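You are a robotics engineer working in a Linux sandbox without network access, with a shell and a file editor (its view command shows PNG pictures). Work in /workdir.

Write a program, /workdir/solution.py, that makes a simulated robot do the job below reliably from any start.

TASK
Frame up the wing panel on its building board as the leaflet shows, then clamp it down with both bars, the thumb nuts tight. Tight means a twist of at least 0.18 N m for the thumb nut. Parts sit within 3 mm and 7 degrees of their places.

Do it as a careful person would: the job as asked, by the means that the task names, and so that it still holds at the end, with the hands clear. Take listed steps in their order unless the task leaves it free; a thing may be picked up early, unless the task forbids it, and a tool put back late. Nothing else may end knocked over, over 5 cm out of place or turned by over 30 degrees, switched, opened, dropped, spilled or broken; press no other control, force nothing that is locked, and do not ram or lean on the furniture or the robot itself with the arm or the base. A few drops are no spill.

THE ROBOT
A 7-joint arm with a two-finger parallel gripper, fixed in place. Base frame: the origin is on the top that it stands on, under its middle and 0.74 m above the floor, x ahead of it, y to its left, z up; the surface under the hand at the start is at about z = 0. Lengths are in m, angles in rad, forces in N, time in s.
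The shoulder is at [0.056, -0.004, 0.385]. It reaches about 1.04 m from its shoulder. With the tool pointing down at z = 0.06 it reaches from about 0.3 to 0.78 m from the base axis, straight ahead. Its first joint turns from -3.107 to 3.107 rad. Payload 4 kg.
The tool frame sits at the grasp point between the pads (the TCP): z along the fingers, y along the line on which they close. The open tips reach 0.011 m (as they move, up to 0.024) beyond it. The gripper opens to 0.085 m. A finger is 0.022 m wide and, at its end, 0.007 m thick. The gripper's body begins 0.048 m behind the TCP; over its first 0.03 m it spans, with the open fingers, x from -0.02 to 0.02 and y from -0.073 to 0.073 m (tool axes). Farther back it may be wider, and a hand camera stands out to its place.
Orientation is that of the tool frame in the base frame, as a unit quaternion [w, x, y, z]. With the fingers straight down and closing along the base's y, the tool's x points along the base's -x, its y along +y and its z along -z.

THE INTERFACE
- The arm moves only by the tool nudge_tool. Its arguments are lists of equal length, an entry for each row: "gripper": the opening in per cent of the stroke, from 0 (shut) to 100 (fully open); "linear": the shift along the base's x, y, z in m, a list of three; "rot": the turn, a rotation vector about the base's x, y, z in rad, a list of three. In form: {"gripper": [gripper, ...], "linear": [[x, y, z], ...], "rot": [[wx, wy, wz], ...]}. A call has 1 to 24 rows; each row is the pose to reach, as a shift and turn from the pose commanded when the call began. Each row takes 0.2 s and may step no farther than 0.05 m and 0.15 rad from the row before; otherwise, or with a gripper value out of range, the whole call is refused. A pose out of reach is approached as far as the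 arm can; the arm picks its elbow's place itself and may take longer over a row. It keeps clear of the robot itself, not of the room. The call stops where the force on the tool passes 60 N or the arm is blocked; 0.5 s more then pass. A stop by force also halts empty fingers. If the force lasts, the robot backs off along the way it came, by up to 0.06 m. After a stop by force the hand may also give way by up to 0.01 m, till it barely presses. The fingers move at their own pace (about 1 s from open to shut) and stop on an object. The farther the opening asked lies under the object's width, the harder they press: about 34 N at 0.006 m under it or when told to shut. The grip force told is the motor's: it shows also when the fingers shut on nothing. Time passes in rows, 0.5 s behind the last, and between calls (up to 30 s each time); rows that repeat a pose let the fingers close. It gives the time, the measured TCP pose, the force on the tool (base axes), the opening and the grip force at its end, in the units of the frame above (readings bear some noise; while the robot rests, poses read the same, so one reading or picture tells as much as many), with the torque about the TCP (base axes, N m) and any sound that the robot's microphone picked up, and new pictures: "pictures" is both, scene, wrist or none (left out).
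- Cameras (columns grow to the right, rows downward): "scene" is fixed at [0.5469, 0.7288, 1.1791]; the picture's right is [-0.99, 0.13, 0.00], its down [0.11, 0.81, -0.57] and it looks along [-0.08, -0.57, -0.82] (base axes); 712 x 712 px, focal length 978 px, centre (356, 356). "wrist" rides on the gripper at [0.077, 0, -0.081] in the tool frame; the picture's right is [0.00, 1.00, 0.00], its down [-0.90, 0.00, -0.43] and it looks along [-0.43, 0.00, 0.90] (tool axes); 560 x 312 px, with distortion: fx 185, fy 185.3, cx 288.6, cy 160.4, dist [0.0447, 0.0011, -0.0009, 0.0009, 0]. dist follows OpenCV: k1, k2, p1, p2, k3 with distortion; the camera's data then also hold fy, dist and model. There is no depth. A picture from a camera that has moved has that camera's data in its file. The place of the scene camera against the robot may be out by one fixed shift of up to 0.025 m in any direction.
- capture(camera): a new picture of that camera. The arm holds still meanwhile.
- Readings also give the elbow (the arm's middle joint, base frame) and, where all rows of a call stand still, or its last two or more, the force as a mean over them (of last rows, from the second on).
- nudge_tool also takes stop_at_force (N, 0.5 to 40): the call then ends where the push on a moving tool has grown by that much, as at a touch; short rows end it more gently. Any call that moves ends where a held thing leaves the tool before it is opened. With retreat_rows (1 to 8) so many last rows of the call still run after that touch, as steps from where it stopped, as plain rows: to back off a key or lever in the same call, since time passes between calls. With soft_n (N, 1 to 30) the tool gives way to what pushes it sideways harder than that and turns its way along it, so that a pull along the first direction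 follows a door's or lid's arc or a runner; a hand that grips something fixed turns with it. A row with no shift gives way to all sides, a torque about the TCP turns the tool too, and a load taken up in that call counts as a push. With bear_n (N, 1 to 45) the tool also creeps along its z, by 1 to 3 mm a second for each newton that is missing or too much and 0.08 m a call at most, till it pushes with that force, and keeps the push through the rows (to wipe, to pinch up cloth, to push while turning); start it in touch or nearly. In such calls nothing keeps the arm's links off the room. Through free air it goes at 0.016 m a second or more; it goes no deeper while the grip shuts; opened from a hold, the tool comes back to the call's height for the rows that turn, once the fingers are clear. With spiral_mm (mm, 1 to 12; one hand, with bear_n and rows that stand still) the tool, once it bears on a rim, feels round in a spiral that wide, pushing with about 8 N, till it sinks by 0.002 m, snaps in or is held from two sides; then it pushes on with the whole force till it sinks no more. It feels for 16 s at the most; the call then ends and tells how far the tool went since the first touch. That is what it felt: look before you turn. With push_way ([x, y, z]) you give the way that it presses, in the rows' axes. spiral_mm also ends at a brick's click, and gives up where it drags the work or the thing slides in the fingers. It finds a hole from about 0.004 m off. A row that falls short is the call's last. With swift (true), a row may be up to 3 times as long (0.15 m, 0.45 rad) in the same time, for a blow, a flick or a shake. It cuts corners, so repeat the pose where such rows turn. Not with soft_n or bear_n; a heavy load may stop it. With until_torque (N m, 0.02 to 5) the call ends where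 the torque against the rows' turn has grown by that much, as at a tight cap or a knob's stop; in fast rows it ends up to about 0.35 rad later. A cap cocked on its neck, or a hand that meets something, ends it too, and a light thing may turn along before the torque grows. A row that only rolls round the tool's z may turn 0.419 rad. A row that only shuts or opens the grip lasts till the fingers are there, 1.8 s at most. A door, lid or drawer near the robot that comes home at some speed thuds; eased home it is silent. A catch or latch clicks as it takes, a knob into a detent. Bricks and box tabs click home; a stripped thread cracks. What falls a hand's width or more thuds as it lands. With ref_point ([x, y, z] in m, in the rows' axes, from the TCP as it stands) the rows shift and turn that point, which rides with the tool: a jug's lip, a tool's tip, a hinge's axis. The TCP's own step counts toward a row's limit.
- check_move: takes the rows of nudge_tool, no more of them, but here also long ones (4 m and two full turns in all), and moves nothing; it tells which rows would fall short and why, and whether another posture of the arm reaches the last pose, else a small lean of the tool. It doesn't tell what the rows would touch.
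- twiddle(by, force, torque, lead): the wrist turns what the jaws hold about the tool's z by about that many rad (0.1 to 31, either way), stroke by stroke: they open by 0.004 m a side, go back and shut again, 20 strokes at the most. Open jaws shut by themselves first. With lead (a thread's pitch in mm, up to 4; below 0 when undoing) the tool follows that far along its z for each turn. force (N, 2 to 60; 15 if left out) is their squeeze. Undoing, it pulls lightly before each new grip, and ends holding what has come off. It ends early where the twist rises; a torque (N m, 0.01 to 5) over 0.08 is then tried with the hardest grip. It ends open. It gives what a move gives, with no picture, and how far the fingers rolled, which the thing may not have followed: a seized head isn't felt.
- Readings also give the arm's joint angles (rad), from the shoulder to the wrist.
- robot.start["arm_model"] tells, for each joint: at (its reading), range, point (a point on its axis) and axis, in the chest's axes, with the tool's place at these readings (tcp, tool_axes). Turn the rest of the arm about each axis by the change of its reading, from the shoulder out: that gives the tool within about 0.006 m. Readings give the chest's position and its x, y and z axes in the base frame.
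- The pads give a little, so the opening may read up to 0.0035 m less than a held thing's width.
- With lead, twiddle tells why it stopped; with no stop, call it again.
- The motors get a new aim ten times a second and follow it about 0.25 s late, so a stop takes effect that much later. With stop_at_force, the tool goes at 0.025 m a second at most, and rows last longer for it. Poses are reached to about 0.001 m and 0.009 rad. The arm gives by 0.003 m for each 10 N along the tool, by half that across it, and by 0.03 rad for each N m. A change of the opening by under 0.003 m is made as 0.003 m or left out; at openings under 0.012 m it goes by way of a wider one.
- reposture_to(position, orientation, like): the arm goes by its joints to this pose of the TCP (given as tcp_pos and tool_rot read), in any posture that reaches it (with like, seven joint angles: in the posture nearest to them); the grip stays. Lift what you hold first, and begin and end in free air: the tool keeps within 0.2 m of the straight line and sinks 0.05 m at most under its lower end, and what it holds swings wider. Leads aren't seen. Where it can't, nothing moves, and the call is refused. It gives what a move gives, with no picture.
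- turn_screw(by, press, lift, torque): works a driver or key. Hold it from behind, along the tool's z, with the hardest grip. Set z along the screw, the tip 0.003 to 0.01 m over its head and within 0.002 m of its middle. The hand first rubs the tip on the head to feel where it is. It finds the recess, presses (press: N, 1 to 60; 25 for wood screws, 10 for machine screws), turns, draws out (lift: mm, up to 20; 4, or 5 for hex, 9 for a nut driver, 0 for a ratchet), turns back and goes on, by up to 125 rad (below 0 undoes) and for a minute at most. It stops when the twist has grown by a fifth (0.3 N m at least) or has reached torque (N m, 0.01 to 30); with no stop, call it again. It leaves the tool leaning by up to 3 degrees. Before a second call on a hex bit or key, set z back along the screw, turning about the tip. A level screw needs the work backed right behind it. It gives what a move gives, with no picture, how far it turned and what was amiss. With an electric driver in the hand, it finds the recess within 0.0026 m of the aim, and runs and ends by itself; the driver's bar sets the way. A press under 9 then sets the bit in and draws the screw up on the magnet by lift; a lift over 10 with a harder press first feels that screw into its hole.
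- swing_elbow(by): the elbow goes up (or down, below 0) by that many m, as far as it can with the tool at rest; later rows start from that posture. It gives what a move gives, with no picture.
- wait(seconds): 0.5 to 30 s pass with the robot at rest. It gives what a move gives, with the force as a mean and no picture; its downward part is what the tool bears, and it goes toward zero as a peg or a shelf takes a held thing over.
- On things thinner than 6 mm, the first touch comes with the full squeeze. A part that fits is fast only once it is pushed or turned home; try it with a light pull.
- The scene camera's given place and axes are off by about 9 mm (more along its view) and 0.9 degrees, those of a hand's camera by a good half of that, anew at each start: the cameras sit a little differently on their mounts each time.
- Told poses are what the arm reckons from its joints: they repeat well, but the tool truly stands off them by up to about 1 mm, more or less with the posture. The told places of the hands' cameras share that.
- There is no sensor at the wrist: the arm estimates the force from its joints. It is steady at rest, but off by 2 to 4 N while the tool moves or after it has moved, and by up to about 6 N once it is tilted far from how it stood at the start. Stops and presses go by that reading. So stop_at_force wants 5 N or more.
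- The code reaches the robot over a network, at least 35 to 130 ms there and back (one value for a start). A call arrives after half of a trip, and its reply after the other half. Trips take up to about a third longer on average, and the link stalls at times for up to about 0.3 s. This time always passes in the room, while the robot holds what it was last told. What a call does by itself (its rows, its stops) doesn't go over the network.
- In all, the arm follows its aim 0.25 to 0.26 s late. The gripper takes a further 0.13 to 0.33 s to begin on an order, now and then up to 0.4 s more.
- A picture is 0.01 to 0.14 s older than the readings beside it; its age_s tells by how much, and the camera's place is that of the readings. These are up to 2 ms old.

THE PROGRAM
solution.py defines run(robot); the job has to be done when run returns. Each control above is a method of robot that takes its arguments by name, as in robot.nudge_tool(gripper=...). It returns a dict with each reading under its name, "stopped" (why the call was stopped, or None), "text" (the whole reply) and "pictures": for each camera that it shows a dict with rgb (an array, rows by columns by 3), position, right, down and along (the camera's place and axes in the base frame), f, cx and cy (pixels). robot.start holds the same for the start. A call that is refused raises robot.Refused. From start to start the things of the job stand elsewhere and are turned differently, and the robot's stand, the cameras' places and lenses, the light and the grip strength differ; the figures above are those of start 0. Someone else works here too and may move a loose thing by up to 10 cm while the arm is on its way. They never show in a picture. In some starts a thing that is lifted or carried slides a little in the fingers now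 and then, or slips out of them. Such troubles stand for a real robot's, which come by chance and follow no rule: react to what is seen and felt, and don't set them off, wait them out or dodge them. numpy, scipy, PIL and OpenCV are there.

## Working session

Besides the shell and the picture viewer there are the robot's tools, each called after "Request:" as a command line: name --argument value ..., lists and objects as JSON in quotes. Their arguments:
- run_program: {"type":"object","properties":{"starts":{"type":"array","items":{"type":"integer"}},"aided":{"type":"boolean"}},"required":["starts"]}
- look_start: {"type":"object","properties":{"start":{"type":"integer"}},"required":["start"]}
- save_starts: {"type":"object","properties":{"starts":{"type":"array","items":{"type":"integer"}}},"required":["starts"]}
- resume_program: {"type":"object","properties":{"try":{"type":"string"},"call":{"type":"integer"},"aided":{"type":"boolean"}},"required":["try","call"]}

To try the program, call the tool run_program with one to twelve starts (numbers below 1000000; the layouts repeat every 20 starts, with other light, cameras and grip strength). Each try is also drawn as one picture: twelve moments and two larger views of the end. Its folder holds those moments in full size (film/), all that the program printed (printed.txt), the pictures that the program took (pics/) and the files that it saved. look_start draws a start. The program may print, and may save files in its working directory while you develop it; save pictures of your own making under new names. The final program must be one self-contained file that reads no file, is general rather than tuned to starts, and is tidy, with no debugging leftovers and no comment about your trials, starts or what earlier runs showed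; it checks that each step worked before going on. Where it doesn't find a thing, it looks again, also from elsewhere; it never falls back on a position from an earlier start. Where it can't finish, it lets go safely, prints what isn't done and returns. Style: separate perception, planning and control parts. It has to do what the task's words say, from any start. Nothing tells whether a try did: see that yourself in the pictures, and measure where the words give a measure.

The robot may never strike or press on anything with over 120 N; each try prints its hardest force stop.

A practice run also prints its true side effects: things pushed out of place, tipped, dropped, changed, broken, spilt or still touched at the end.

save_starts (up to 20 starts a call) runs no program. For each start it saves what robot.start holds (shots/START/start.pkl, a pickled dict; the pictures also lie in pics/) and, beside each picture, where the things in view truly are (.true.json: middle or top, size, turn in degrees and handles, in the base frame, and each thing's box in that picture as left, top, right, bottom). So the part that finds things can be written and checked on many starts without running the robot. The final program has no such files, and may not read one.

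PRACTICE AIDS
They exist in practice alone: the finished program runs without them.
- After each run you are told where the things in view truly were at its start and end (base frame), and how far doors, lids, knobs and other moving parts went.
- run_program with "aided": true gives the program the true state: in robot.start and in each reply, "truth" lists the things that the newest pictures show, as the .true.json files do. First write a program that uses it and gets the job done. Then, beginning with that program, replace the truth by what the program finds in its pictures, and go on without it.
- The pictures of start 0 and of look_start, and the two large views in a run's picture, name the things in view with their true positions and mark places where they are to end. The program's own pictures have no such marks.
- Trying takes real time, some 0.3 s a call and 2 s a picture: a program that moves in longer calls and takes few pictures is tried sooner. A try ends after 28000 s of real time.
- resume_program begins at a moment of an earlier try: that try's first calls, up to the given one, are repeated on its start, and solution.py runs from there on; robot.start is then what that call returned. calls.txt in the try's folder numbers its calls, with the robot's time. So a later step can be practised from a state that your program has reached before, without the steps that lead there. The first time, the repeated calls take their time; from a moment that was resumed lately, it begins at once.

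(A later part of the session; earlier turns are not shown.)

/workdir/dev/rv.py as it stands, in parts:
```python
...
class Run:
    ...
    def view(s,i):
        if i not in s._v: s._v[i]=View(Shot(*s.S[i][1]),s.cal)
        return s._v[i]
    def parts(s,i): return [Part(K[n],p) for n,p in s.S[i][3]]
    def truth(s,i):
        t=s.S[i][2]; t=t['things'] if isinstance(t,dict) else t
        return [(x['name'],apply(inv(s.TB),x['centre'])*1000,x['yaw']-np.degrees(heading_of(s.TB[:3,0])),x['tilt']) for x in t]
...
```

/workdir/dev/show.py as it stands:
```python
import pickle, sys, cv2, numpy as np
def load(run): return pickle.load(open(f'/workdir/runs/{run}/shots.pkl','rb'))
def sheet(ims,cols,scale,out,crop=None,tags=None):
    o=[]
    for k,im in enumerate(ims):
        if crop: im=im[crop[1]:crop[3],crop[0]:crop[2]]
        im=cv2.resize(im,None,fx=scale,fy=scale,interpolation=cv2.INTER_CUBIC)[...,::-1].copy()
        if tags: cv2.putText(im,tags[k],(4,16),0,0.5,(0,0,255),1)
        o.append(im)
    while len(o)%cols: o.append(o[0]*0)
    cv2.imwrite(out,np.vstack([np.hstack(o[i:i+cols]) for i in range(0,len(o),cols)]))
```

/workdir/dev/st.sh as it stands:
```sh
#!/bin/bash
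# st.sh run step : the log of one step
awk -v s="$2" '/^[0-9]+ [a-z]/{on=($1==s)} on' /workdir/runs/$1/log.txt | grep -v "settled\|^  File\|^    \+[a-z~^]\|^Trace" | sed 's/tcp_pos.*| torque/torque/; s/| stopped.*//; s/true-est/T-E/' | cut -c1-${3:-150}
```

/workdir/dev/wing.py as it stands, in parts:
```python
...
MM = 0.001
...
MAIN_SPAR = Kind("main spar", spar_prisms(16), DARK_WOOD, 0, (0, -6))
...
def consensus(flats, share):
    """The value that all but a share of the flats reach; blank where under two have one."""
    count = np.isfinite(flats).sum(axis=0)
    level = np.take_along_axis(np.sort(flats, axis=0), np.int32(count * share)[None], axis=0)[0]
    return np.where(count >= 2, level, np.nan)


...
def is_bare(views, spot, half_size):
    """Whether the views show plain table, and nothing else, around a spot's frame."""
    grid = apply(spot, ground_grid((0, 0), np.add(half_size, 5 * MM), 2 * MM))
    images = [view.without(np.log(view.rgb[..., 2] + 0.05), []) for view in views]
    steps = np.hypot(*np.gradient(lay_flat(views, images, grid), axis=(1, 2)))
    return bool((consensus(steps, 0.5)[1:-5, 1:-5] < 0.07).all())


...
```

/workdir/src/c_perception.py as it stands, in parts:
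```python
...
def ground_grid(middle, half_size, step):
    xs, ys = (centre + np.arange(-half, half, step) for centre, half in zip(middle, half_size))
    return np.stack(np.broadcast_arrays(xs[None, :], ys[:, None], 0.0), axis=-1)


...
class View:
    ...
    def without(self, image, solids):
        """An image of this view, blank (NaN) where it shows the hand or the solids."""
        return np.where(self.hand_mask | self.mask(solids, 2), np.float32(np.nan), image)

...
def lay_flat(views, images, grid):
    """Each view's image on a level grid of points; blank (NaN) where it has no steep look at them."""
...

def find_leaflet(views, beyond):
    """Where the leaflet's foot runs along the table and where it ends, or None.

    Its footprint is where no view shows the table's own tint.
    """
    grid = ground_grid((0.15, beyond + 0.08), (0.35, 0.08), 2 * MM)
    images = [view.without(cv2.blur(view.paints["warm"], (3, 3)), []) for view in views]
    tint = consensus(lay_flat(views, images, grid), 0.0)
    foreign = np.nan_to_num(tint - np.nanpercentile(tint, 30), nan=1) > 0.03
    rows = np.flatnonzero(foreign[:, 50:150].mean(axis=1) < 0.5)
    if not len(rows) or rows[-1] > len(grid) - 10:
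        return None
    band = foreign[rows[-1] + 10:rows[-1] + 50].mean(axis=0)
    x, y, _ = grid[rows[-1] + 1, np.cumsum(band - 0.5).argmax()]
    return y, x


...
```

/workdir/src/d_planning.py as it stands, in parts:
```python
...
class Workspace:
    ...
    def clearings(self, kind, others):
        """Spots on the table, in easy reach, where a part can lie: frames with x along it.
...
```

View /workdir/v/a.png

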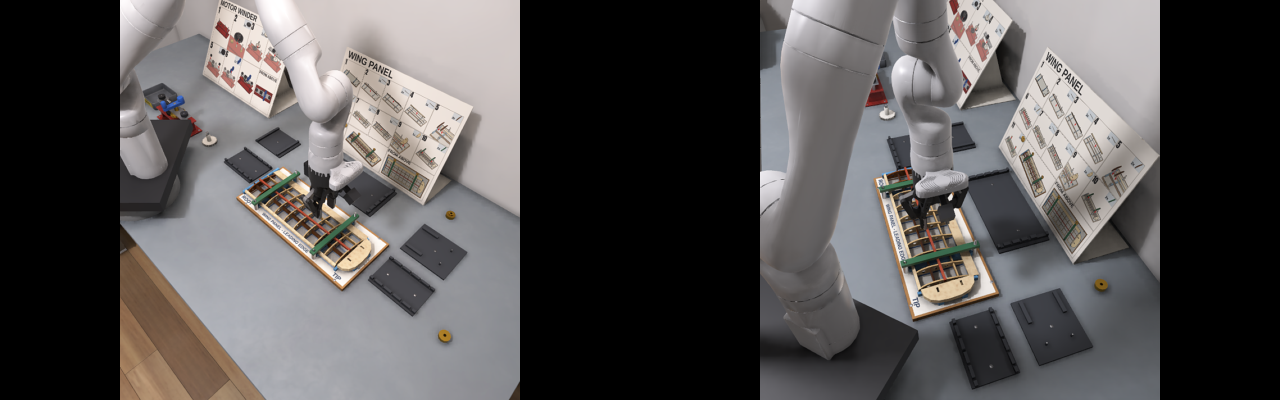

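```bash
cd /workdir; cat src/c_perception.py | sed -n 150,420p
```

```text
        weak, strong = np.sort(sides[:, np.arange(len(depth)), depth.argmax(axis=1)], axis=0)
        seen = within & clear & (zoom > 0.4) & (weak > 0.03) & (weak > 0.55 * strong)
        found = (self.points + self.across * place[:, None])[seen]
        pixels = project(picture, camera, found)[0]
        tangents = unit(project(picture, camera, found + MM * along[seen])[0] - pixels)
        return seen, pixels, tangents[:, ::-1] * (1, -1)

    def refine(self, picture, camera, reaches=(7, 4, 2, 1.5, 1.5)):
        """The camera's pose that puts the plan's lines on the picture's, or None."""
        for reach in reaches:
            seen, pixels, normals = self._measure(picture, camera, reach * MM)
            if seen.sum() < 60:
                return None

            def places(twist):
                shown = project(picture, camera @ twisted(twist), self.points[seen])[0]
                return ((shown - pixels) * normals).sum(axis=1)

            slopes, misses = jacobian(places), -places(np.zeros(6))
            step, information = robust_step(slopes, misses, 0.4 * reach, 0.4, np.zeros(6),
                                            np.full(6, 0.03))
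            camera = camera @ twisted(step)
        good = np.abs(misses - slopes @ step) < 0.4
        if min((good & (self.across[seen, axis] > 0)).sum() for axis in (0, 1)) < 35:
            return None
        return self.Sighting(camera, information, good.sum())

    def search(self, picture, camera, middle, radius, yaws, lifts=(0,)):
        """The best sighting of a board within a radius of the middle, or None."""
        sightings = [self.refine(picture, guess)
                     for guess in self._guesses(picture, camera, middle, radius, yaws, lifts)]
        return max(filter(None, sightings), key=lambda sighting: sighting.matches, default=None)

    @staticmethod
    def paper_colour(sightings):
        """The colour of bare paper in pairs of a shot and a sighting."""
        spots = np.array([(x, y, BOARD_TOP) for x in RIB_STATIONS[:-1] + 19
                          for y in (-40, -11, 14, 40) if x not in POST_STATIONS]) * MM
        colours = []
        for shot, seen in sightings:
            pixels, within = project(shot.picture, seen.camera, spots)
            columns, rows = pixels[within].round().astype(int).T
            colours.extend(shot.picture["rgb"][rows, columns].astype(float))
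        colours = np.array([colour for colour in colours if colour.min() > 0.75 * colour.max() > 60])
        unclipped = colours[colours.max(axis=1) < 250]
        colours = unclipped if len(unclipped) >= 8 else colours
        return np.median(colours / colours[:, 1:2], axis=0) * np.median(colours[:, 1])


class Calibration:
    """Where the board stands, how the hand's camera sits, and how far the joints read off."""

    # Spreads of the camera's mount, of the board's pose and of the joints' offsets.
    SPREAD = np.r_[[0.007] * 3, [0.01] * 3, 0.03, 0.03, 0.0005, 0.0003, 0.0003, 0.05, [0.0015] * 7]
    SIGHTING_FLOOR = np.diag(np.r_[[0.0001] * 3, [0.0003] * 3] ** 2)

    def __init__(self, chain, board):
        self.chain, self.board = chain, board
        self.mount, self.offsets = np.eye(4), np.zeros(7)
        self.scene_camera = None
        self.white = {}

    def from_told(self, joints):
        """Takes told poses at about these joint angles to the board frame."""
        tool, slopes = self.chain.forward(joints)
        error = slopes @ self.offsets
        return inv(self.board) @ pose(tool[:3, 3] + error[:3], error[3:]) @ pose(-tool[:3, 3])

    def camera(self, shot):
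        if shot.camera == "scene":
            return self.scene_camera
        return self.from_told(shot.joints) @ told_camera(shot.picture) @ self.mount

    def fit(self, sightings):
        """Fits itself to pairs of a wrist shot and a sighting; gives each pair's miss."""
        level = pose((*self.board[:2, 3], 0), heading_of(self.board[:3, 0]) * Z)
        weights = [np.linalg.cholesky(inv(inv(seen.information) + self.SIGHTING_FLOOR)).T
                   for _, seen in sightings]

        def misses(scaled):
            values = scaled * self.SPREAD
            self.mount, self.offsets = twisted(values[:6]), values[12:]
            self.board = level @ twisted(values[6:12])
            return [twist_of(inv(seen.camera) @ self.camera(shot)) for shot, seen in sightings]

        def residuals(scaled):
            return np.concatenate([w @ miss for w, miss in zip(weights, misses(scaled))] + [scaled])

        best = least_squares(residuals, np.zeros(len(self.SPREAD)), diff_step=None).x
        best = least_squares(residuals, best, loss="soft_l1", f_scale=2.0).x
        return norm(np.array(misses(best))[:, :3], axis=1)


class View:
    """A calibrated picture, with the paints that make the parts stand out from their ground."""

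    def __init__(self, shot, calibration):
        self.picture, self.camera = shot.picture, calibration.camera(shot)
        self.eye = self.camera[:3, 3]
        self.tool = calibration.from_told(shot.joints) @ shot.tool
        self.rgb = cv2.GaussianBlur(shot.picture["rgb"].astype(np.float32), (0, 0), 0.5)
        self.rgb /= calibration.white[shot.camera]
        red, green, blue = np.moveaxis(self.rgb, -1, 0)
        rival = np.maximum(red, blue)
        self.paints = {"warm": (red - blue) / (red + blue + 0.4),
                       "green": 1.5 * (green - rival) / (green + rival + 0.4)}
        hand = finger_prisms(round(shot.opening, 3)) + finger_prisms(0) * (shot.opening < 5 * MM)
        self.hand = Solids(placed(hand, self.tool))
        self.hand_mask = self.mask(placed(hand, self.tool), 2)

    def project(self, points):
        return project(self.picture, self.camera, points)

    def without(self, image, solids):
        """An image of this view, blank (NaN) where it shows the hand or the solids."""
        return np.where(self.hand_mask | self.mask(solids, 2), np.float32(np.nan), image)

    def mask(self, solids, grow):
        """The pixels that placed prisms cover, widened by some pixels."""
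        covered = np.zeros(self.rgb.shape[:2], np.uint8)
        shares = np.linspace(0, 1, 9)[:, None, None]
        for prism, at in solids:
            starts, ends = (apply(at, [edge[k] for edge in prism.edges]) for k in (0, 1))
            points = starts + shares * (ends - starts)
            ahead = (points - self.eye) @ self.camera[:3, 2] > 0.01
            pixels = np.clip(self.project(points)[0], -2000, 2000).round().astype(np.int32)
            pieces = [pixels[k:k + 2][ahead[k:k + 2]] for k in range(8)]
            if np.ptp(prism.corners, axis=0).max() < 0.15:
                pieces = [pixels[ahead]]
            for piece in pieces:
                if len(piece) > 2:
                    cv2.fillConvexPoly(covered, cv2.convexHull(piece), 1)
        return cv2.dilate(covered, np.ones((2 * grow + 1,) * 2, np.uint8)) > 0



class Surroundings:
    """What may hide a part in a picture, or stand behind it in the same paint."""

    def __init__(self, parts, paint):
        self.alike = Solids(BROWN_PATCHES + solids_of(p for p in parts if p.kind.paint == paint))
        self.hiding = Solids(BOARD + solids_of(parts))


class Outline:
    """The points of a part's silhouette that a view shows against a plain ground."""

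    LEAST_CONTRAST = 0.035

    def __init__(self, view, part, surroundings):
        kind, self.view, self.paint = part.kind, view, view.paints[part.kind.paint]
        rays = kind.points - apply(inv(part.pose), view.eye)
        rim = ((kind.faces * rays).sum(axis=1) < 0) != ((kind.other_faces * rays).sum(axis=1) < 0)
        outward = unit(np.cross(rays, kind.tangents))
        outward *= np.sign((outward * (kind.faces + kind.other_faces)).sum(axis=1))[:, None]
        rim &= view.project(apply(part.pose, kind.points))[1]
        points, outward = kind.points[rim], outward[rim]
        pixel = norm(rays[rim], axis=1, keepdims=True) / view.picture["f"]
        inner, outer = (apply(part.pose, points + k * pixel * outward) - view.eye for k in (-1, 2))
        plain = np.isinf(Solids(part.solids).entry(view.eye, outer).min(axis=0))
        plain &= np.isinf(surroundings.alike.entry(view.eye, outer, 0.7 * MM).min(axis=0))
        for solids, ray in itertools.product((surroundings.hiding, view.hand), (inner, outer)):
            plain &= solids.entry(view.eye, ray, 0.5 * MM).min(axis=0) > 0.985
        self.points, self.outward = points[plain], outward[plain]
        self.tangents = kind.tangents[rim][plain]

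    def measure(self, at, reach):
        """How many pixels out each edge lies, whether it shows, and its motion with the part."""
        here, along, out = (self.view.project(apply(at, self.points + 0.2 * MM * way))[0]
                            for way in (0, self.tangents, self.outward))
        normals = unit(along - here)[:, ::-1] * (1, -1)
        zoom = ((out - here) * normals).sum(axis=1, keepdims=True) / (0.2 * MM)
        normals *= np.sign(zoom)
        offsets = np.arange(-reach - 1, reach + 1.1, 0.5)
        profiles = sample(self.paint, here[:, None] + offsets[:, None] * normals[:, None])
        drops, offsets = profiles[:, :-4] - profiles[:, 4:], offsets[2:-2]
        places, contrast, clear = peaks(drops * (1 - 0.3 * (offsets / reach) ** 2), offsets)
        for _ in range(2):
            places += self._off_middle(here + places[:, None] * normals, normals)
        slopes = np.abs(zoom) * np.hstack([self.outward, np.cross(self.points, self.outward)])
        return places, clear & (contrast > self.LEAST_CONTRAST), slopes

    def _off_middle(self, pixels, normals):
        """How far beyond each pixel the colour is halfway from the part's to the ground's."""
        line = pixels[:, None] + np.linspace(-1.5, 1.5, 5)[:, None] * normals[:, None]
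        colours = np.stack([sample(self.view.rgb[..., k], line) for k in range(3)], axis=-1)
        change = colours[:, 0] - colours[:, -1]
        middle = colours[:, 1:-1].mean(axis=1) - colours[:, [0, -1]].mean(axis=1)
        return np.clip(3 * (middle * change).sum(axis=1) / (norm(change, axis=1) ** 2 + 0.003), -0.5, 0.5)


Fit = namedtuple("Fit", "part support matches")
# How a fallen part may lie: its rolls about its long axis, and how far it may be off level.
ROLLS, SWAY = np.array([0, 90, -90, 45, -45, 135, -135, 180]) * DEG, 12 * DEG


def worth_of(fit):
    """A fit's support, discounted if it rests on few points or is sunk in the ground."""
    sunk = -GROUND.gap(fit.part.kind.prisms, fit.part.pose) / MM
    return fit.support * min(fit.matches / 25, 1) - 0.03 * max(sunk - 2, 0)


def is_possible(part, others):
    """Whether a part can lie so: neither within other things nor far from all of them."""
    things = Solids(TABLE + BOARD + solids_of(others))
    spine = apply(part.pose, np.linspace(*part.kind.ends, 20))
    return things.contain(spine, MM / 2).mean() < 0.5 and things.gap(part.kind.prisms, part.pose) < 20 * MM


def fit_part(guess, views, others, spread, reaches=(6, 4, 2.5, 2.5), axes=np.eye(3)):
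    """Moves a guessed part onto its edges in the views, by about the spread.

    The spread's shifts and turns go by the given axes in the part's frame. The fit's support is the
    share of the outline that the views bear out.
    """
    surroundings = Surroundings(others, guess.kind.paint)
    spread, basis = np.r_[spread, [0.4] * len(views)], np.kron(np.eye(2), axes)
    at, swell = guess.pose, np.zeros(len(views))
    for reach in reaches:
        outlines = [Outline(view, Part(guess.kind, at), surroundings) for view in views]
        places, shown, slopes = map(np.concatenate, zip(*(o.measure(at, reach) for o in outlines)))
        which = np.repeat(np.eye(len(views)), [len(o.points) for o in outlines], axis=0)
        slopes, misses = np.hstack([slopes @ basis, which]), places - which @ swell
        step, _ = robust_step(slopes[shown], misses[shown], 0.45 * reach, 0.8,
                              np.r_[twist_of(inv(at) @ guess.pose) @ basis, -swell], spread)
        at, swell = at @ twisted(basis @ step[:6]), swell + step[6:]
    good = shown & (np.abs(misses - slopes @ step) < 0.9)
    return Fit(Part(guess.kind, at), good.sum() / max(len(good), 1), good.sum())


def aligned(kind, middle, axis):
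    """The pose of a part with its long axis in a direction, and with no roll about that."""
    return (pose(middle, (heading_of(axis) - heading_of(kind.axis)) * Z)
            @ pose(turn=np.arcsin(axis[2]) * np.cross(kind.axis, Z)))


def steady_fit(guess, level, views, others):
    """The best fit of a part that lies steady on a level top, about where the guess does."""
    kind, fits = guess.kind, []
    spread = [3 * MM, 3 * MM, 0.3 * MM, 0.01 * DEG, 0.01 * DEG, 2 * DEG]
    for rest, way in itertools.product(kind.rests(), (1, -1)):
        at = raised(aligned(kind, guess.middle * FLAT, way * guess.axis * FLAT) @ rest, level)
        fit = fit_part(Part(kind, at), views, others, spread, axes=rest[:3, :3].T)
        fits.append((worth_of(fit) + 0.025 * way, fit))
    return max(fits, key=lambda pair: pair[0])[1]


def rest_fit(guess, views, others, play):
    """Fits a part that lies within some play of a guess, and as squarely as the views allow."""
    kind, at = guess.kind, guess.pose
    spread = np.r_[[play] * 3, [play / max(kind.length / 2, 0.04)] * 3]
    spread[3 + kind.along] = 3 * DEG
    fits = [fit_part(guess, views, others, spread)]
    for axis in (kind.along, kind.across):
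        lean = wrapped(4 * np.arctan2(at[2, (axis + 1) % 3], at[2, (axis + 2) % 3])) / 4
        if abs(lean) > 15 * DEG or abs(at[2, axis]) > 0.9:
            break
        at = at @ pose(turn=-lean * np.eye(3)[axis])
        spread[3 + axis] = 0.01 * DEG
        fits.append(fit_part(Part(kind, at), views, others, spread))
    return max(zip(fits, (0, 0.12, 0.17)), key=lambda pair: pair[0].support + pair[1])[0]


def best_views(part, views, count):
    """The views that show the most of a part, and show it largest."""
    points = apply(part.pose, part.kind.points[::3])

    def worth(view):
        pixels, within = view.project(points)
        columns, rows = pixels[within].astype(int).T
        return (~view.hand_mask[rows, columns] / norm(points[within] - view.eye, axis=1) ** 2).sum()
```

```bash
cd /workdir/dev; cat > t61.py <<'E'
from rv import *
R=Run('030_start41')
names=set()
for i,s in enumerate(R.S[:40]):
    if s[2]:
        for t in R.truth(i): names.add(t[0])
print(names)
out=[]
for name in '023_0 030_20 030_40 023_1 030_41 030_42 030_57'.split():
    R=Run(name.replace('_','_start')); first=next(i for i,x in enumerate(R.S) if x[3])
    V=[R.view(i) for i in range(first) if R.S[i][1][0]=='wrist']
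    grid=ground_grid((0.1,0.3),(0.32,0.07),1*MM)
    ch=[np.nanmedian(lay_flat(V,[v.without(v.rgb[...,k],[]) for v in V],grid),axis=0) for k in range(3)]
    im=np.clip(np.nan_to_num(np.dstack(ch))*200,0,255).astype(np.uint8)[::-1].copy()
    f,e=R.space.leaflet
    cv2.circle(im,(int((e+0.22)*1000),int((0.37-f)*1000)),3,(255,0,0),-1); cv2.putText(im,name,(5,130),0,0.5,(255,255,0))
    out.append(im)
out.append(out[0]*0)
cv2.imwrite('../v/a.png',np.hstack([np.vstack(out[:4]),np.vstack(out[4:])])[...,::-1])
E
python t61.py 2>&1 | grep -v Warn; sed -n '/^def lay_flat/,/^def [a-z_]*(/p;/^def consensus/,/^$/p;/^def ground_grid/,/^$/p;/^def is_bare/,$p' ../src/c_perception.py
```

```text
  ch=[np.nanmedian(lay_flat(V,[v.without(v.rgb[...,k],[]) for v in V],grid),axis=0) for k in range(3)]
{'wing tip block', 'main spar', 'trailing edge strip', 'rear spar', 'top stringer', 'wing rib', 'root rib', 'leading edge strip'}
def ground_grid(middle, half_size, step):
    xs, ys = (centre + np.arange(-half, half, step) for centre, half in zip(middle, half_size))
    return np.stack(np.broadcast_arrays(xs[None, :], ys[:, None], 0.0), axis=-1)

def lay_flat(views, images, grid):
    """Each view's image on a level grid of points; blank (NaN) where it has no steep look at them."""
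    coarse, flats = grid[::4, ::4], []
    for view, image in zip(views, images):
        pixels, within = view.project(coarse)
        pixels[~within | (unit(view.eye - coarse)[..., 2] < 0.55)] = np.nan
        pixels = cv2.warpAffine(np.float32(pixels), np.diag([4.0, 4, 0])[:2], grid.shape[1::-1],
                                borderValue=(np.nan,) * 2)
        flats.append(np.where(np.isnan(pixels[..., 0]), np.nan, rectify(image, pixels)))
    return np.array(flats)


def consensus(flats, share):
def consensus(flats, share):
    """The value that all but a share of the flats reach; blank where under two have one."""
    count = np.isfinite(flats).sum(axis=0)
    level = np.take_along_axis(np.sort(flats, axis=0), np.int32(count * share)[None], axis=0)[0]
    return np.where(count >= 2, level, np.nan)

def is_bare(views, spot, half_size):
    """Whether the views show plain table, and nothing else, around a spot's frame."""
    grid = apply(spot, ground_grid((0, 0), np.add(half_size, 5 * MM), 2 * MM))
    images = [view.without(np.log(view.rgb[..., 2] + 0.05), []) for view in views]
    steps = np.hypot(*np.gradient(lay_flat(views, images, grid), axis=(1, 2)))
    return bool((consensus(steps, 0.5)[1:-5, 1:-5] < 0.07).all())
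```

View /workdir/v/a.png

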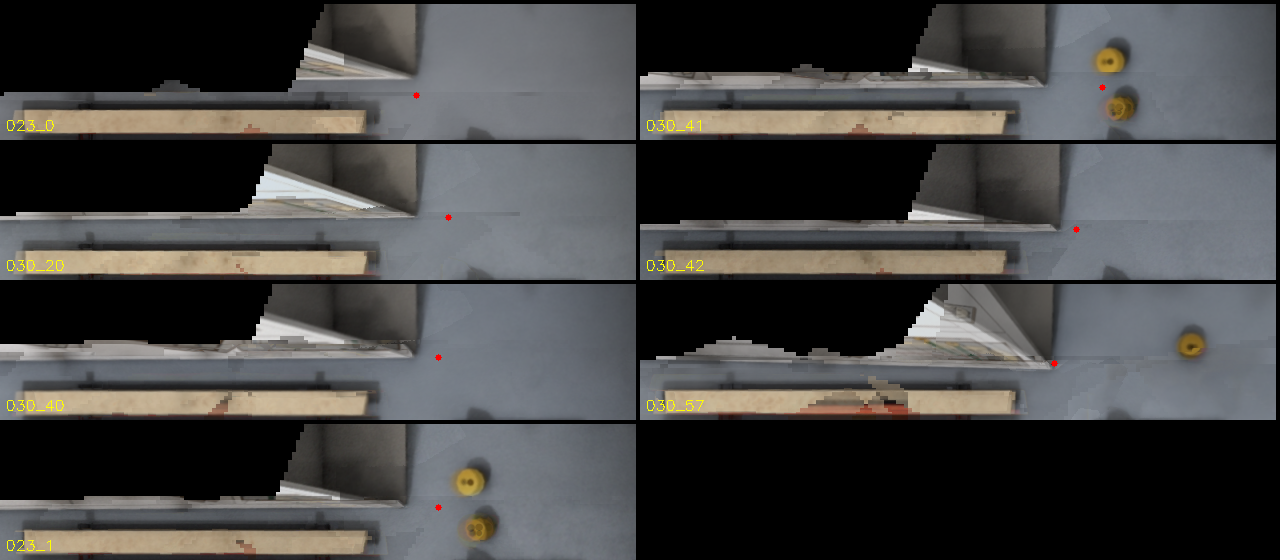

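```bash
cd /workdir/dev; cat ed.py; cat build.sh mk.sh; cat > e14.py <<'E'
from ed import *
import re
s=open('../src/c_perception.py').read()
a=s.index('def find_leaflet'); b=s.index('def is_bare')
s=s[:a]+'''def find_leaflet(views, beyond):
    """The near corner of the leaflet's stand: the line of its foot and its end; or None.

    Its footprint is where no view shows the table's own tint.
    """
    grid = ground_grid((0.25, beyond + 0.045), (0.25, 0.045), 2 * MM)[::-1]
    images = [view.without(cv2.blur(view.paints["warm"], (3, 3)), []) for view in views]
    tint = np.fmin.reduce(lay_flat(views, images, grid))
    votes = np.nan_to_num(np.sign(tint - np.nanpercentile(tint, 30) - 0.03), nan=0.02)
    sums = votes.cumsum(axis=0).cumsum(axis=1)
    x, y, _ = grid[np.unravel_index(sums.argmax(), sums.shape)]
    return (y, x) if sums.max() > 200 else None


'''+s[b:]
open('../src/c_perception.py','w').write(s)
E
python e14.py; bash build.sh; cat > t62.py <<'E'
from rv import *
out=[]
for name in '023_0 030_20 030_40 023_1 030_41 023_2 030_42 023_3 030_43 022_4 022_5 022_6 030_46 022_7 030_47 022_8 019_9 023_10 030_50 023_11 022_12 022_13 030_53 019_14 022_15 022_16 019_17 030_57 019_18 022_19'.split():
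    R=Run(name.replace('_','_start')); first=next(i for i,x in enumerate(R.S) if x[3])
    V=[R.view(i) for i in range(first) if R.S[i][1][0]=='wrist'][:27]
    r=find_leaflet(V,0.26)
    grid=ground_grid((0.15,0.3),(0.12,0.05),1*MM)
    ch=[np.nanmedian(lay_flat(V,[v.without(v.rgb[...,k],[]) for v in V],grid),axis=0) for k in range(3)]
    im=np.clip(np.nan_to_num(np.dstack(ch))*230,0,255).astype(np.uint8)[::-1].copy()
    if r: cv2.circle(im,(int((r[1]-0.03)*1000),int((0.35-r[0])*1000)),2,(255,0,0),-1)
    cv2.putText(im,name+' '+(str(np.round(np.array(r)*1000)) if r else 'None'),(5,12),0,0.4,(255,255,0))
    out.append(im)
cv2.imwrite('../v/a.png',np.vstack([np.hstack(out[i:i+5]) for i in range(0,30,5)])[...,::-1])
E
python t62.py 2>&1 | grep -v "Warn\|nanmedian"
```

```text
def sub(f,a,b):
    f='/workdir/src/'+f if '/' not in f else f
    s=open(f).read(); assert s.count(a)==1,(f,a,s.count(a)); open(f,'w').write(s.replace(a,b))
def between(f,a,b,new):
    f='/workdir/src/'+f if '/' not in f else f
    s=open(f).read(); i=s.index(a); j=s.index(b,i) if b else len(s); open(f,'w').write(s[:i]+new+s[j:])
#!/bin/bash
cat /workdir/src/[a-z]_*.py > /workdir/dev/wing.py
#!/bin/bash
# usage: mk.sh devfile
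cd /workdir/dev; bash build.sh; cat wing.py m2.py $1 > ../solution.py; python -m py_compile ../solution.py
```

View /workdir/v/a.png

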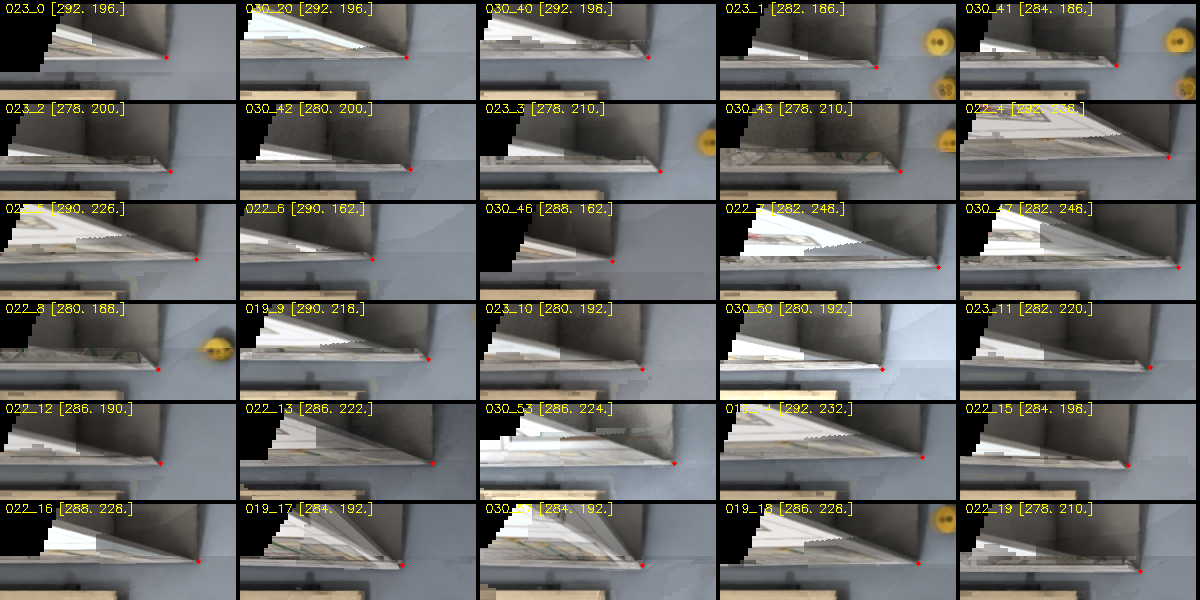

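```bash
cd /workdir/dev; for s in 40 42 53; do ./st.sh 030_start$s 2 170; done; ./st.sh 030_start46 2 220 | head -50; ./st.sh 030_start43 0 170; ./st.sh 030_start47 1 170; cat vw.py
```

```text
2 trailing edge call 114 t 204.8
   grasp [-20.1 247.2 15.7] [0.0 -0.0 17.4 -180.0 0.0 -0.0 29.0 0.0]
   fit pick #41 0.89 67 [-0.0 0.0 0.0 0.0 0.0 -0.1] T-E [-0.3 0.1 0.3] yaw 0.0 tilt 0.0
   touch [-0.1 -0.5 -0.0] [-1.9 -2.4 -1.0]  call 121
   shut 21.6
   SABOTAGE 3 of 10 [-20.3 216.1 100.0]
   DROPPED sabotage call 124
   fit locate #46 0.50 109 [-25.8 243.8 73.4 -90.0 -0.4 -0.1] stance 1 T-E [4.7 33.9 -72.4] yaw -0.2 tilt 166.0
   fit locate #54 0.92 166 [-21.2 278.5 1.0 -166.0 -0.6 0.1] stance 2 T-E [-0.0 -0.8 -0.0] yaw -0.4 tilt 166.0
   SEARCH [-21.2 278.5 1.0 -166.0 -0.6 0.1]
   misfit 289.7 x [-1.2 216.3 -20.5 -166.0 -0.6 0.1] | seat T-E [-1.2 215.6 -20.5] yaw 0.0 tilt 166.0
   CLEARING [-225.0 -135.0] 4
   CLEARING [-225.0 -135.0] 4
   CLEARING [-225.0 -135.0] 4
   DRAG balks 0
   WAY drag
 GAVEUP Trouble('the trailing edge is stuck where the fingers cannot get at it')
2 trailing edge call 106 t 186.7
   grasp [-20.0 247.1 15.8] [0.0 -0.0 17.4 -180.0 3.0 0.0 26.0 15.0]
   fit pick #41 1.00 61 [0.0 0.2 0.0 0.0 -0.0 -0.0] T-E [-0.5 0.1 0.1] yaw 0.0 tilt 0.0
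   touch [-0.1 -0.1 0.0] [-0.6 0.2 2.2]  call 110
   shut 21.6
   SABOTAGE 3 of 10 [-20.1 215.6 100.0]
   DROPPED sabotage call 113
   fit locate #46 0.39 74 [-21.5 247.7 68.3 -32.6 0.1 -0.0] stance 0 T-E [1.1 26.5 -57.3] yaw 0.1 tilt 90.0
   fit locate #54 0.89 189 [-20.5 274.2 10.4 90.0 -0.1 -0.1] stance 3 T-E [0.0 0.0 0.6] yaw 0.2 tilt 90.0
   SEARCH [-20.5 274.2 10.4 90.0 -0.1 -0.1]
   misfit 283.1 x [-0.5 212.0 -11.1 90.0 -0.1 -0.1] | seat T-E [-0.5 212.0 -10.5] yaw 0.0 tilt 90.0
   CLEARING [-120.0 -135.0] 4
   CLEARING [-120.0 -135.0] 4
   CLEARING [-120.0 -135.0] 4
   DRAG balks 0
   WAY drag
 GAVEUP Trouble('the trailing edge is stuck where the fingers cannot get at it')
2 trailing edge call 147 t 241.7
   grasp [-20.2 247.0 15.6] [0.0 -0.0 17.4 180.0 0.0 0.0 26.0 0.0]
   fit pick #55 0.96 66 [-0.0 0.2 0.0 0.0 0.1 -0.0] T-E [0.5 -0.6 0.4] yaw 0.0 tilt 0.0
   touch [-0.3 0.8 -0.0] [-0.8 -1.0 0.7]  call 154
   shut 21.6
   SABOTAGE 3 of 10 [-20.6 216.8 100.0]
   DROPPED sabotage call 157
   fit locate #60 0.40 74 [-21.7 245.7 81.7 -23.0 -0.3 0.1] stance 0 T-E [2.0 33.5 -70.7] yaw 0.8 tilt 69.0
   fit locate #68 0.94 143 [-20.6 278.6 11.8 68.6 0.2 0.6] stance 3 T-E [0.8 0.6 -0.8] yaw 0.5 tilt 69.0
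   SEARCH [-20.6 278.6 11.8 68.6 0.2 0.6]
   misfit 288.8 x [-0.6 216.4 -9.7 68.6 0.2 0.6] | seat T-E [0.2 217.0 -10.5] yaw 1.0 tilt 69.0
   CLEARING [-225.0 -135.0] 4
   CLEARING [-225.0 -135.0] 4
   CLEARING [-225.0 -135.0] 4
   DRAG balks 0
   WAY drag
 GAVEUP Trouble('the trailing edge is stuck where the fingers cannot get at it')
2 trailing edge call 178 t 275.4
   grasp [-20.2 247.3 15.0] [0.0 -0.0 17.4 179.9 6.0 -0.0 26.0 30.0]
   fit pick #69 0.98 57 [-0.0 0.2 0.0 0.0 -0.0 0.0] T-E [-0.3 -0.1 1.0] yaw 0.0 tilt 0.0
   touch [-0.2 -0.1 -0.2] [0.7 0.8 0.8]  call 182
   shut 21.6
   SABOTAGE 3 of 10 [-20.4 215.0 100.0]
   DROPPED sabotage call 185
   fit locate #74 0.39 65 [-21.4 246.8 75.1 -52.9 -1.2 -0.2] stance 1 T-E [1.6 -1.5 -57.1] yaw -0.3 tilt 10.0
   fit locate #82 0.87 123 [-20.3 245.3 16.9 -0.0 0.0 0.3] stance 0 T-E [0.5 -0.0 1.1] yaw -0.3 tilt 10.0
   SEARCH [-20.3 245.3 16.9 -0.0 0.0 0.3]
   misfit 244.2 x [-0.3 183.1 -4.6 -0.0 0.0 0.3] | seat T-E [0.2 183.0 -3.5] yaw 0.0 tilt 10.0
   CLEARING [-120.0 -135.0] 4
   CLEARING [-120.0 -135.0] 4
   DRAG balks 0 (array([-20.2, 234.3, 42.9]), array([9.0, 0.1])) (array([-20.2, 234.3, 42.9]), array([-9.0, -0.1])) (array([-20.2, 234.3, 42.9]), array([-0.0, 6.0])) (array([-20.2, 234.3, 42.9]), array([0.0, -6.0]))
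   touch [-0.7 1.3 7.8] [1.1 2.1 1.4] stop call 217
   shut 0.0
   WAY drag
   fit locate #87 0.99 195 [-18.7 245.7 17.4 -0.0 1.1 0.7] stance 0 T-E [-0.3 0.2 0.6] yaw 0.3 tilt 1.0
   misfit 244.7 x [1.3 183.5 -4.1 -0.0 1.1 0.7] | seat T-E [1.0 183.7 -3.5] yaw 1.0 tilt 1.0
   CLEARING [-120.0 -135.0] 4
   CLEARING [-120.0 -135.0] 4
   DRAG balks 1 (array([-18.6, 234.7, 43.4]), array([9.0, 0.1])) (array([-18.6, 234.7, 43.4]), array([-9.0, -0.1]))
   touch [0.5 -0.1 7.1] [2.9 1.7 0.2] stop call 232
   shut 0.0
   WAY drag
   fit locate #92 0.94 191 [-17.9 245.7 17.2 -0.0 1.2 0.8] stance 0 T-E [-0.5 -0.5 0.8] yaw 0.2 tilt 1.0
   fit locate #100 0.99 167 [-17.9 245.4 17.6 -0.0 0.9 0.7] stance 0 T-E [-0.4 -0.2 0.4] yaw 0.3 tilt 1.0
   SEARCH [-17.9 245.4 17.6 -0.0 0.9 0.7]
   misfit 244.3 x [2.1 183.2 -3.9 -0.0 0.9 0.7] | seat T-E [1.7 183.0 -3.5] yaw 1.0 tilt 1.0
   CLEARING [-120.0 -135.0] 4
   CLEARING [-120.0 -135.0] 4
   DRAG balks 2 (array([-17.8, 234.4, 43.6]), array([9.0, 0.1])) (array([-17.8, 234.4, 43.6]), array([-9.0, -0.1]))
   touch [-0.2 -0.3 7.0] [0.6 1.7 2.4] stop call 263
   shut 0.0
   WAY drag
   fit locate #105 0.98 197 [-25.3 245.3 17.8 -0.0 1.0 0.7] stance 0 T-E [-0.1 -0.0 0.2] yaw 0.3 tilt 1.0
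   misfit 244.2 x [-5.3 183.1 -3.7 -0.0 1.0 0.7] | seat T-E [-5.4 183.0 -3.5] yaw 1.0 tilt 1.0
   CLEARING [-120.0 -135.0] 4
   CLEARING [-120.0 -135.0] 4
   DRAG balks 3 (array([-25.1, 234.3, 43.8]), array([9.0, 0.1])) (array([-25.1, 234.3, 43.8]), array([-9.0, -0.1]))
   touch [-0.3 0.9 6.9] [3.3 2.8 2.3] stop call 277
   shut 0.0
   WAY drag
   fit locate #110 0.97 192 [-26.0 245.2 17.7 -0.0 1.0 0.8] stance 0 T-E [0.6 -0.0 0.3] yaw 0.2 tilt 1.0
   misfit 244.2 x [-6.0 183.0 -3.8 -0.0 1.0 0.8] | seat T-E [-5.4 183.0 -3.5] yaw 1.0 tilt 1.0
   CLEARING [-120.0 -135.0] 4
   CLEARING [-120.0 -135.0] 4
   DRAG balks 4 (array([-25.9, 234.2, 43.7]), array([9.0, 0.1])) (array([-25.9, 234.2, 43.7]), array([-9.0, -0.1]))
   touch [0.4 -0.9 7.2] [1.6 2.8 0.0] stop call 291
   shut 0.0
0 main spar call 66 t 104.8
   grasp [-4.0 173.3 20.1] [-0.7 -0.0 18.5 -180.0 0.0 -2.5 10.0 0.0]
   fit pick #29 0.61 64 [-0.0 -0.2 -0.0 0.0 -0.0 -0.1] T-E [-0.2 0.0 -0.1] yaw 0.0 tilt 0.0
   touch [-0.4 0.4 -0.0] [-2.0 1.1 -0.5]  call 71
   shut 2.7
   SABOTAGE 3 of 10 [-5.1 140.9 100.0]
   DROPPED sabotage call 74
   fit locate #34 0.58 131 [-24.9 170.4 69.6 10.9 -0.4 -0.1] stance 0 T-E [20.7 -1.3 -49.6] yaw 0.1 tilt 35.0
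   fit locate #42 0.92 155 [-3.6 169.4 19.5 34.8 -0.0 0.0] stance 0 T-E [-0.6 -0.3 0.5] yaw -0.0 tilt 35.0
   SEARCH [-3.6 169.4 19.5 34.8 -0.0 0.0]
   misfit 254.1 x [0.4 190.4 -6.5 34.8 -0.0 0.0] | seat T-E [-0.2 190.1 -6.0] yaw -0.0 tilt 35.0
   WAY stand_up
 GAVEUP Trouble('there is no room to lay the main spar down')
1 rear spar call 88 t 158.7
   grasp [-4.0 194.6 18.1] [0.0 -0.0 19.6 -179.9 -0.0 0.0 10.0 0.0]
   fit pick #35 1.00 59 [0.0 0.2 -0.0 -0.0 -0.0 -0.2] T-E [-0.2 0.2 -0.1] yaw 0.1 tilt 0.0
   touch [-0.4 -0.0 0.1] [-0.8 0.1 1.1]  call 92
   shut 2.8
   SABOTAGE 5 of 9 [-4.4 95.3 100.0]
   DROPPED sabotage call 95
   fit locate #40 0.61 99 [-3.4 131.7 72.7 -0.0 -0.0 -0.0] stance 0 T-E [-0.8 -3.6 -66.7] yaw 0.0 tilt 0.0
   fit locate #48 0.90 169 [-3.8 128.4 5.6 -0.0 -0.0 0.1] stance 0 T-E [-0.4 -0.3 0.4] yaw -0.1 tilt 0.0
   SEARCH [-3.8 128.4 5.6 -0.0 -0.0 0.1]
   misfit 134.7 x [0.2 99.4 -17.9 -0.0 -0.0 0.1] | seat T-E [-0.2 99.1 -17.5] yaw -0.0 tilt 0.0
   WAY stand_up
 GAVEUP Trouble('there is no room to lay the rear spar down')
# vw.py run:i,run:i ... : sheet of raw pictures
import sys
from rv import *
ims=[]; runs={}
for a in sys.argv[2:]:
    n,i=a.split(':'); n=n.replace('_','_start')
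    if n not in runs: runs={n:Run(n)}
    im=runs[n].S[int(i)][1][1]['rgb']; s=float(sys.argv[1])*312/im.shape[0]
    im=cv2.resize(im,None,fx=s,fy=s,interpolation=cv2.INTER_CUBIC); im=cv2.copyMakeBorder(im,0,0,0,int(560*float(sys.argv[1]))-im.shape[1],0) if im.shape[1]<int(560*float(sys.argv[1])) else im
    ims.append(cv2.putText(im.copy(),a,(5,15),0,0.5,(255,0,0),1))
sheet(ims,3 if float(sys.argv[1])<1.3 else 2,1,'/workdir/v/a.png')
```

```bash
cd /workdir/dev; cat > t63.py <<'E'
from rv import *
out=[]
for name in '030_43 030_47'.split():
    R=Run(name.replace('_','_start')); first=next(i for i,x in enumerate(R.S) if x[3]); P=R.parts(first)
    idx=list(range(first))+list(range(len(R.S)-6,len(R.S)))
    V=[R.view(i) for i in idx if R.S[i][1][0]=='wrist']
    print([np.round(v.eye*1000) for v in V[-6:]])
    grid=ground_grid((0.05,0.04),(0.62,0.36),2*MM)
    ch=[np.nanmedian(lay_flat(V,[v.without(v.rgb[...,k],[]) for v in V],grid),axis=0) for k in range(3)]
    im=np.clip(np.nan_to_num(np.dstack(ch))*230,0,255).astype(np.uint8)[::-1].copy()
    for s in R.space.clearings(MAIN_SPAR,P):
        b=is_bare(V,s,(0.208,0.035)); print(s[:2,3]*1000,b)
        cv2.circle(im,(int((s[0,3]+0.57)*500),int((0.4-s[1,3])*500)),2,(0,255,0) if b else (255,0,0),-1)
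    out.append(im)
cv2.imwrite('../v/a.png',np.hstack(out)[...,::-1])
E
python t63.py 2>&1 | grep -v "Warn\|nanmedian"
```

```text
[array([-502.,  -39.,  207.]), array([-302.,  -39.,  208.]), array([-118.,  -32.,  205.]), array([ 64.,  20., 182.]), array([336.,  -4., 194.]), array([499., -40., 207.])]
[-295. -170.] False
[-295. -135.] False
[-330. -170.] False
[-330. -135.] False
[-365. -170.] False
[-365. -135.] False
[475. -65.] False
[-400. -170.] False
[-400. -135.] False
[ 475. -100.] False
[440. -65.] False
[ 440. -100.] False
[array([-492.,  -46.,  207.]), array([-292.,  -45.,  208.]), array([-109.,  -39.,  207.]), array([ 74.,  15., 186.]), array([346.,  -9., 193.]), array([508., -45., 208.])]
[-295. -170.] False
[-295. -135.] False
[-330. -170.] False
[-330. -135.] False
[-365. -170.] False
[-365. -135.] False
[475. -65.] False
[-400. -170.] False
[-400. -135.] False
[ 475. -100.] False
[440. -65.] False
[ 440. -100.] False
```

View /workdir/v/a.png

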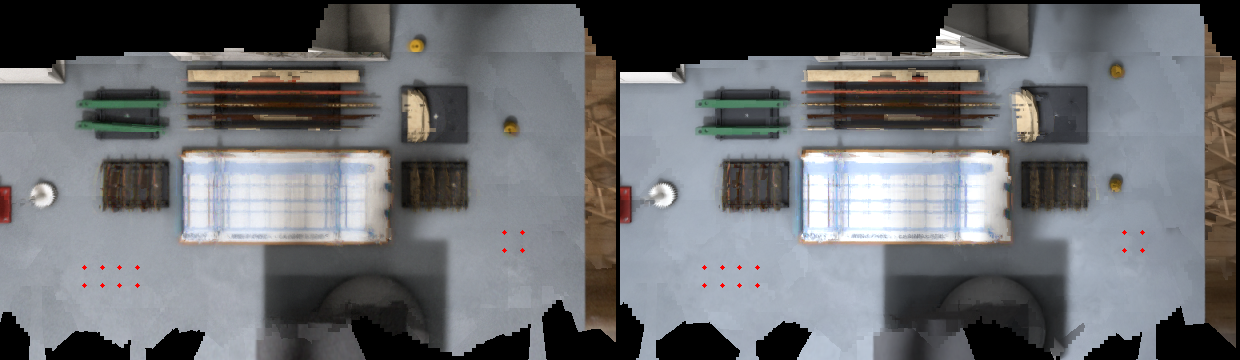

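```bash
cd /workdir/dev; cat > t64.py <<'E'
from rv import *
out=[]
for name in '030_43 030_47'.split():
    R=Run(name.replace('_','_start')); first=next(i for i,x in enumerate(R.S) if x[3]); P=R.parts(first)
    idx=list(range(first))+list(range(len(R.S)-6,len(R.S)))
    V=[R.view(i) for i in idx if R.S[i][1][0]=='wrist']
    grid=ground_grid((0.05,0.04),(0.62,0.36),2*MM)
    images = [view.without(np.log(view.rgb[..., 2] + 0.05), []) for view in V]
    steps = np.hypot(*np.gradient(lay_flat(V, images, grid), axis=(1, 2)))
    c=consensus(steps,0.5)
    im=np.dstack([np.nan_to_num(c>0.07)*255,np.isnan(c)*128,np.isfinite(steps).sum(0)*25]).astype(np.uint8)[::-1].copy()
    out.append(im)
cv2.imwrite('../v/a.png',np.hstack(out)[...,::-1])
E
python t64.py 2>&1 | grep -v "Warn\|nanmedian"
```

```text
(no output)
```

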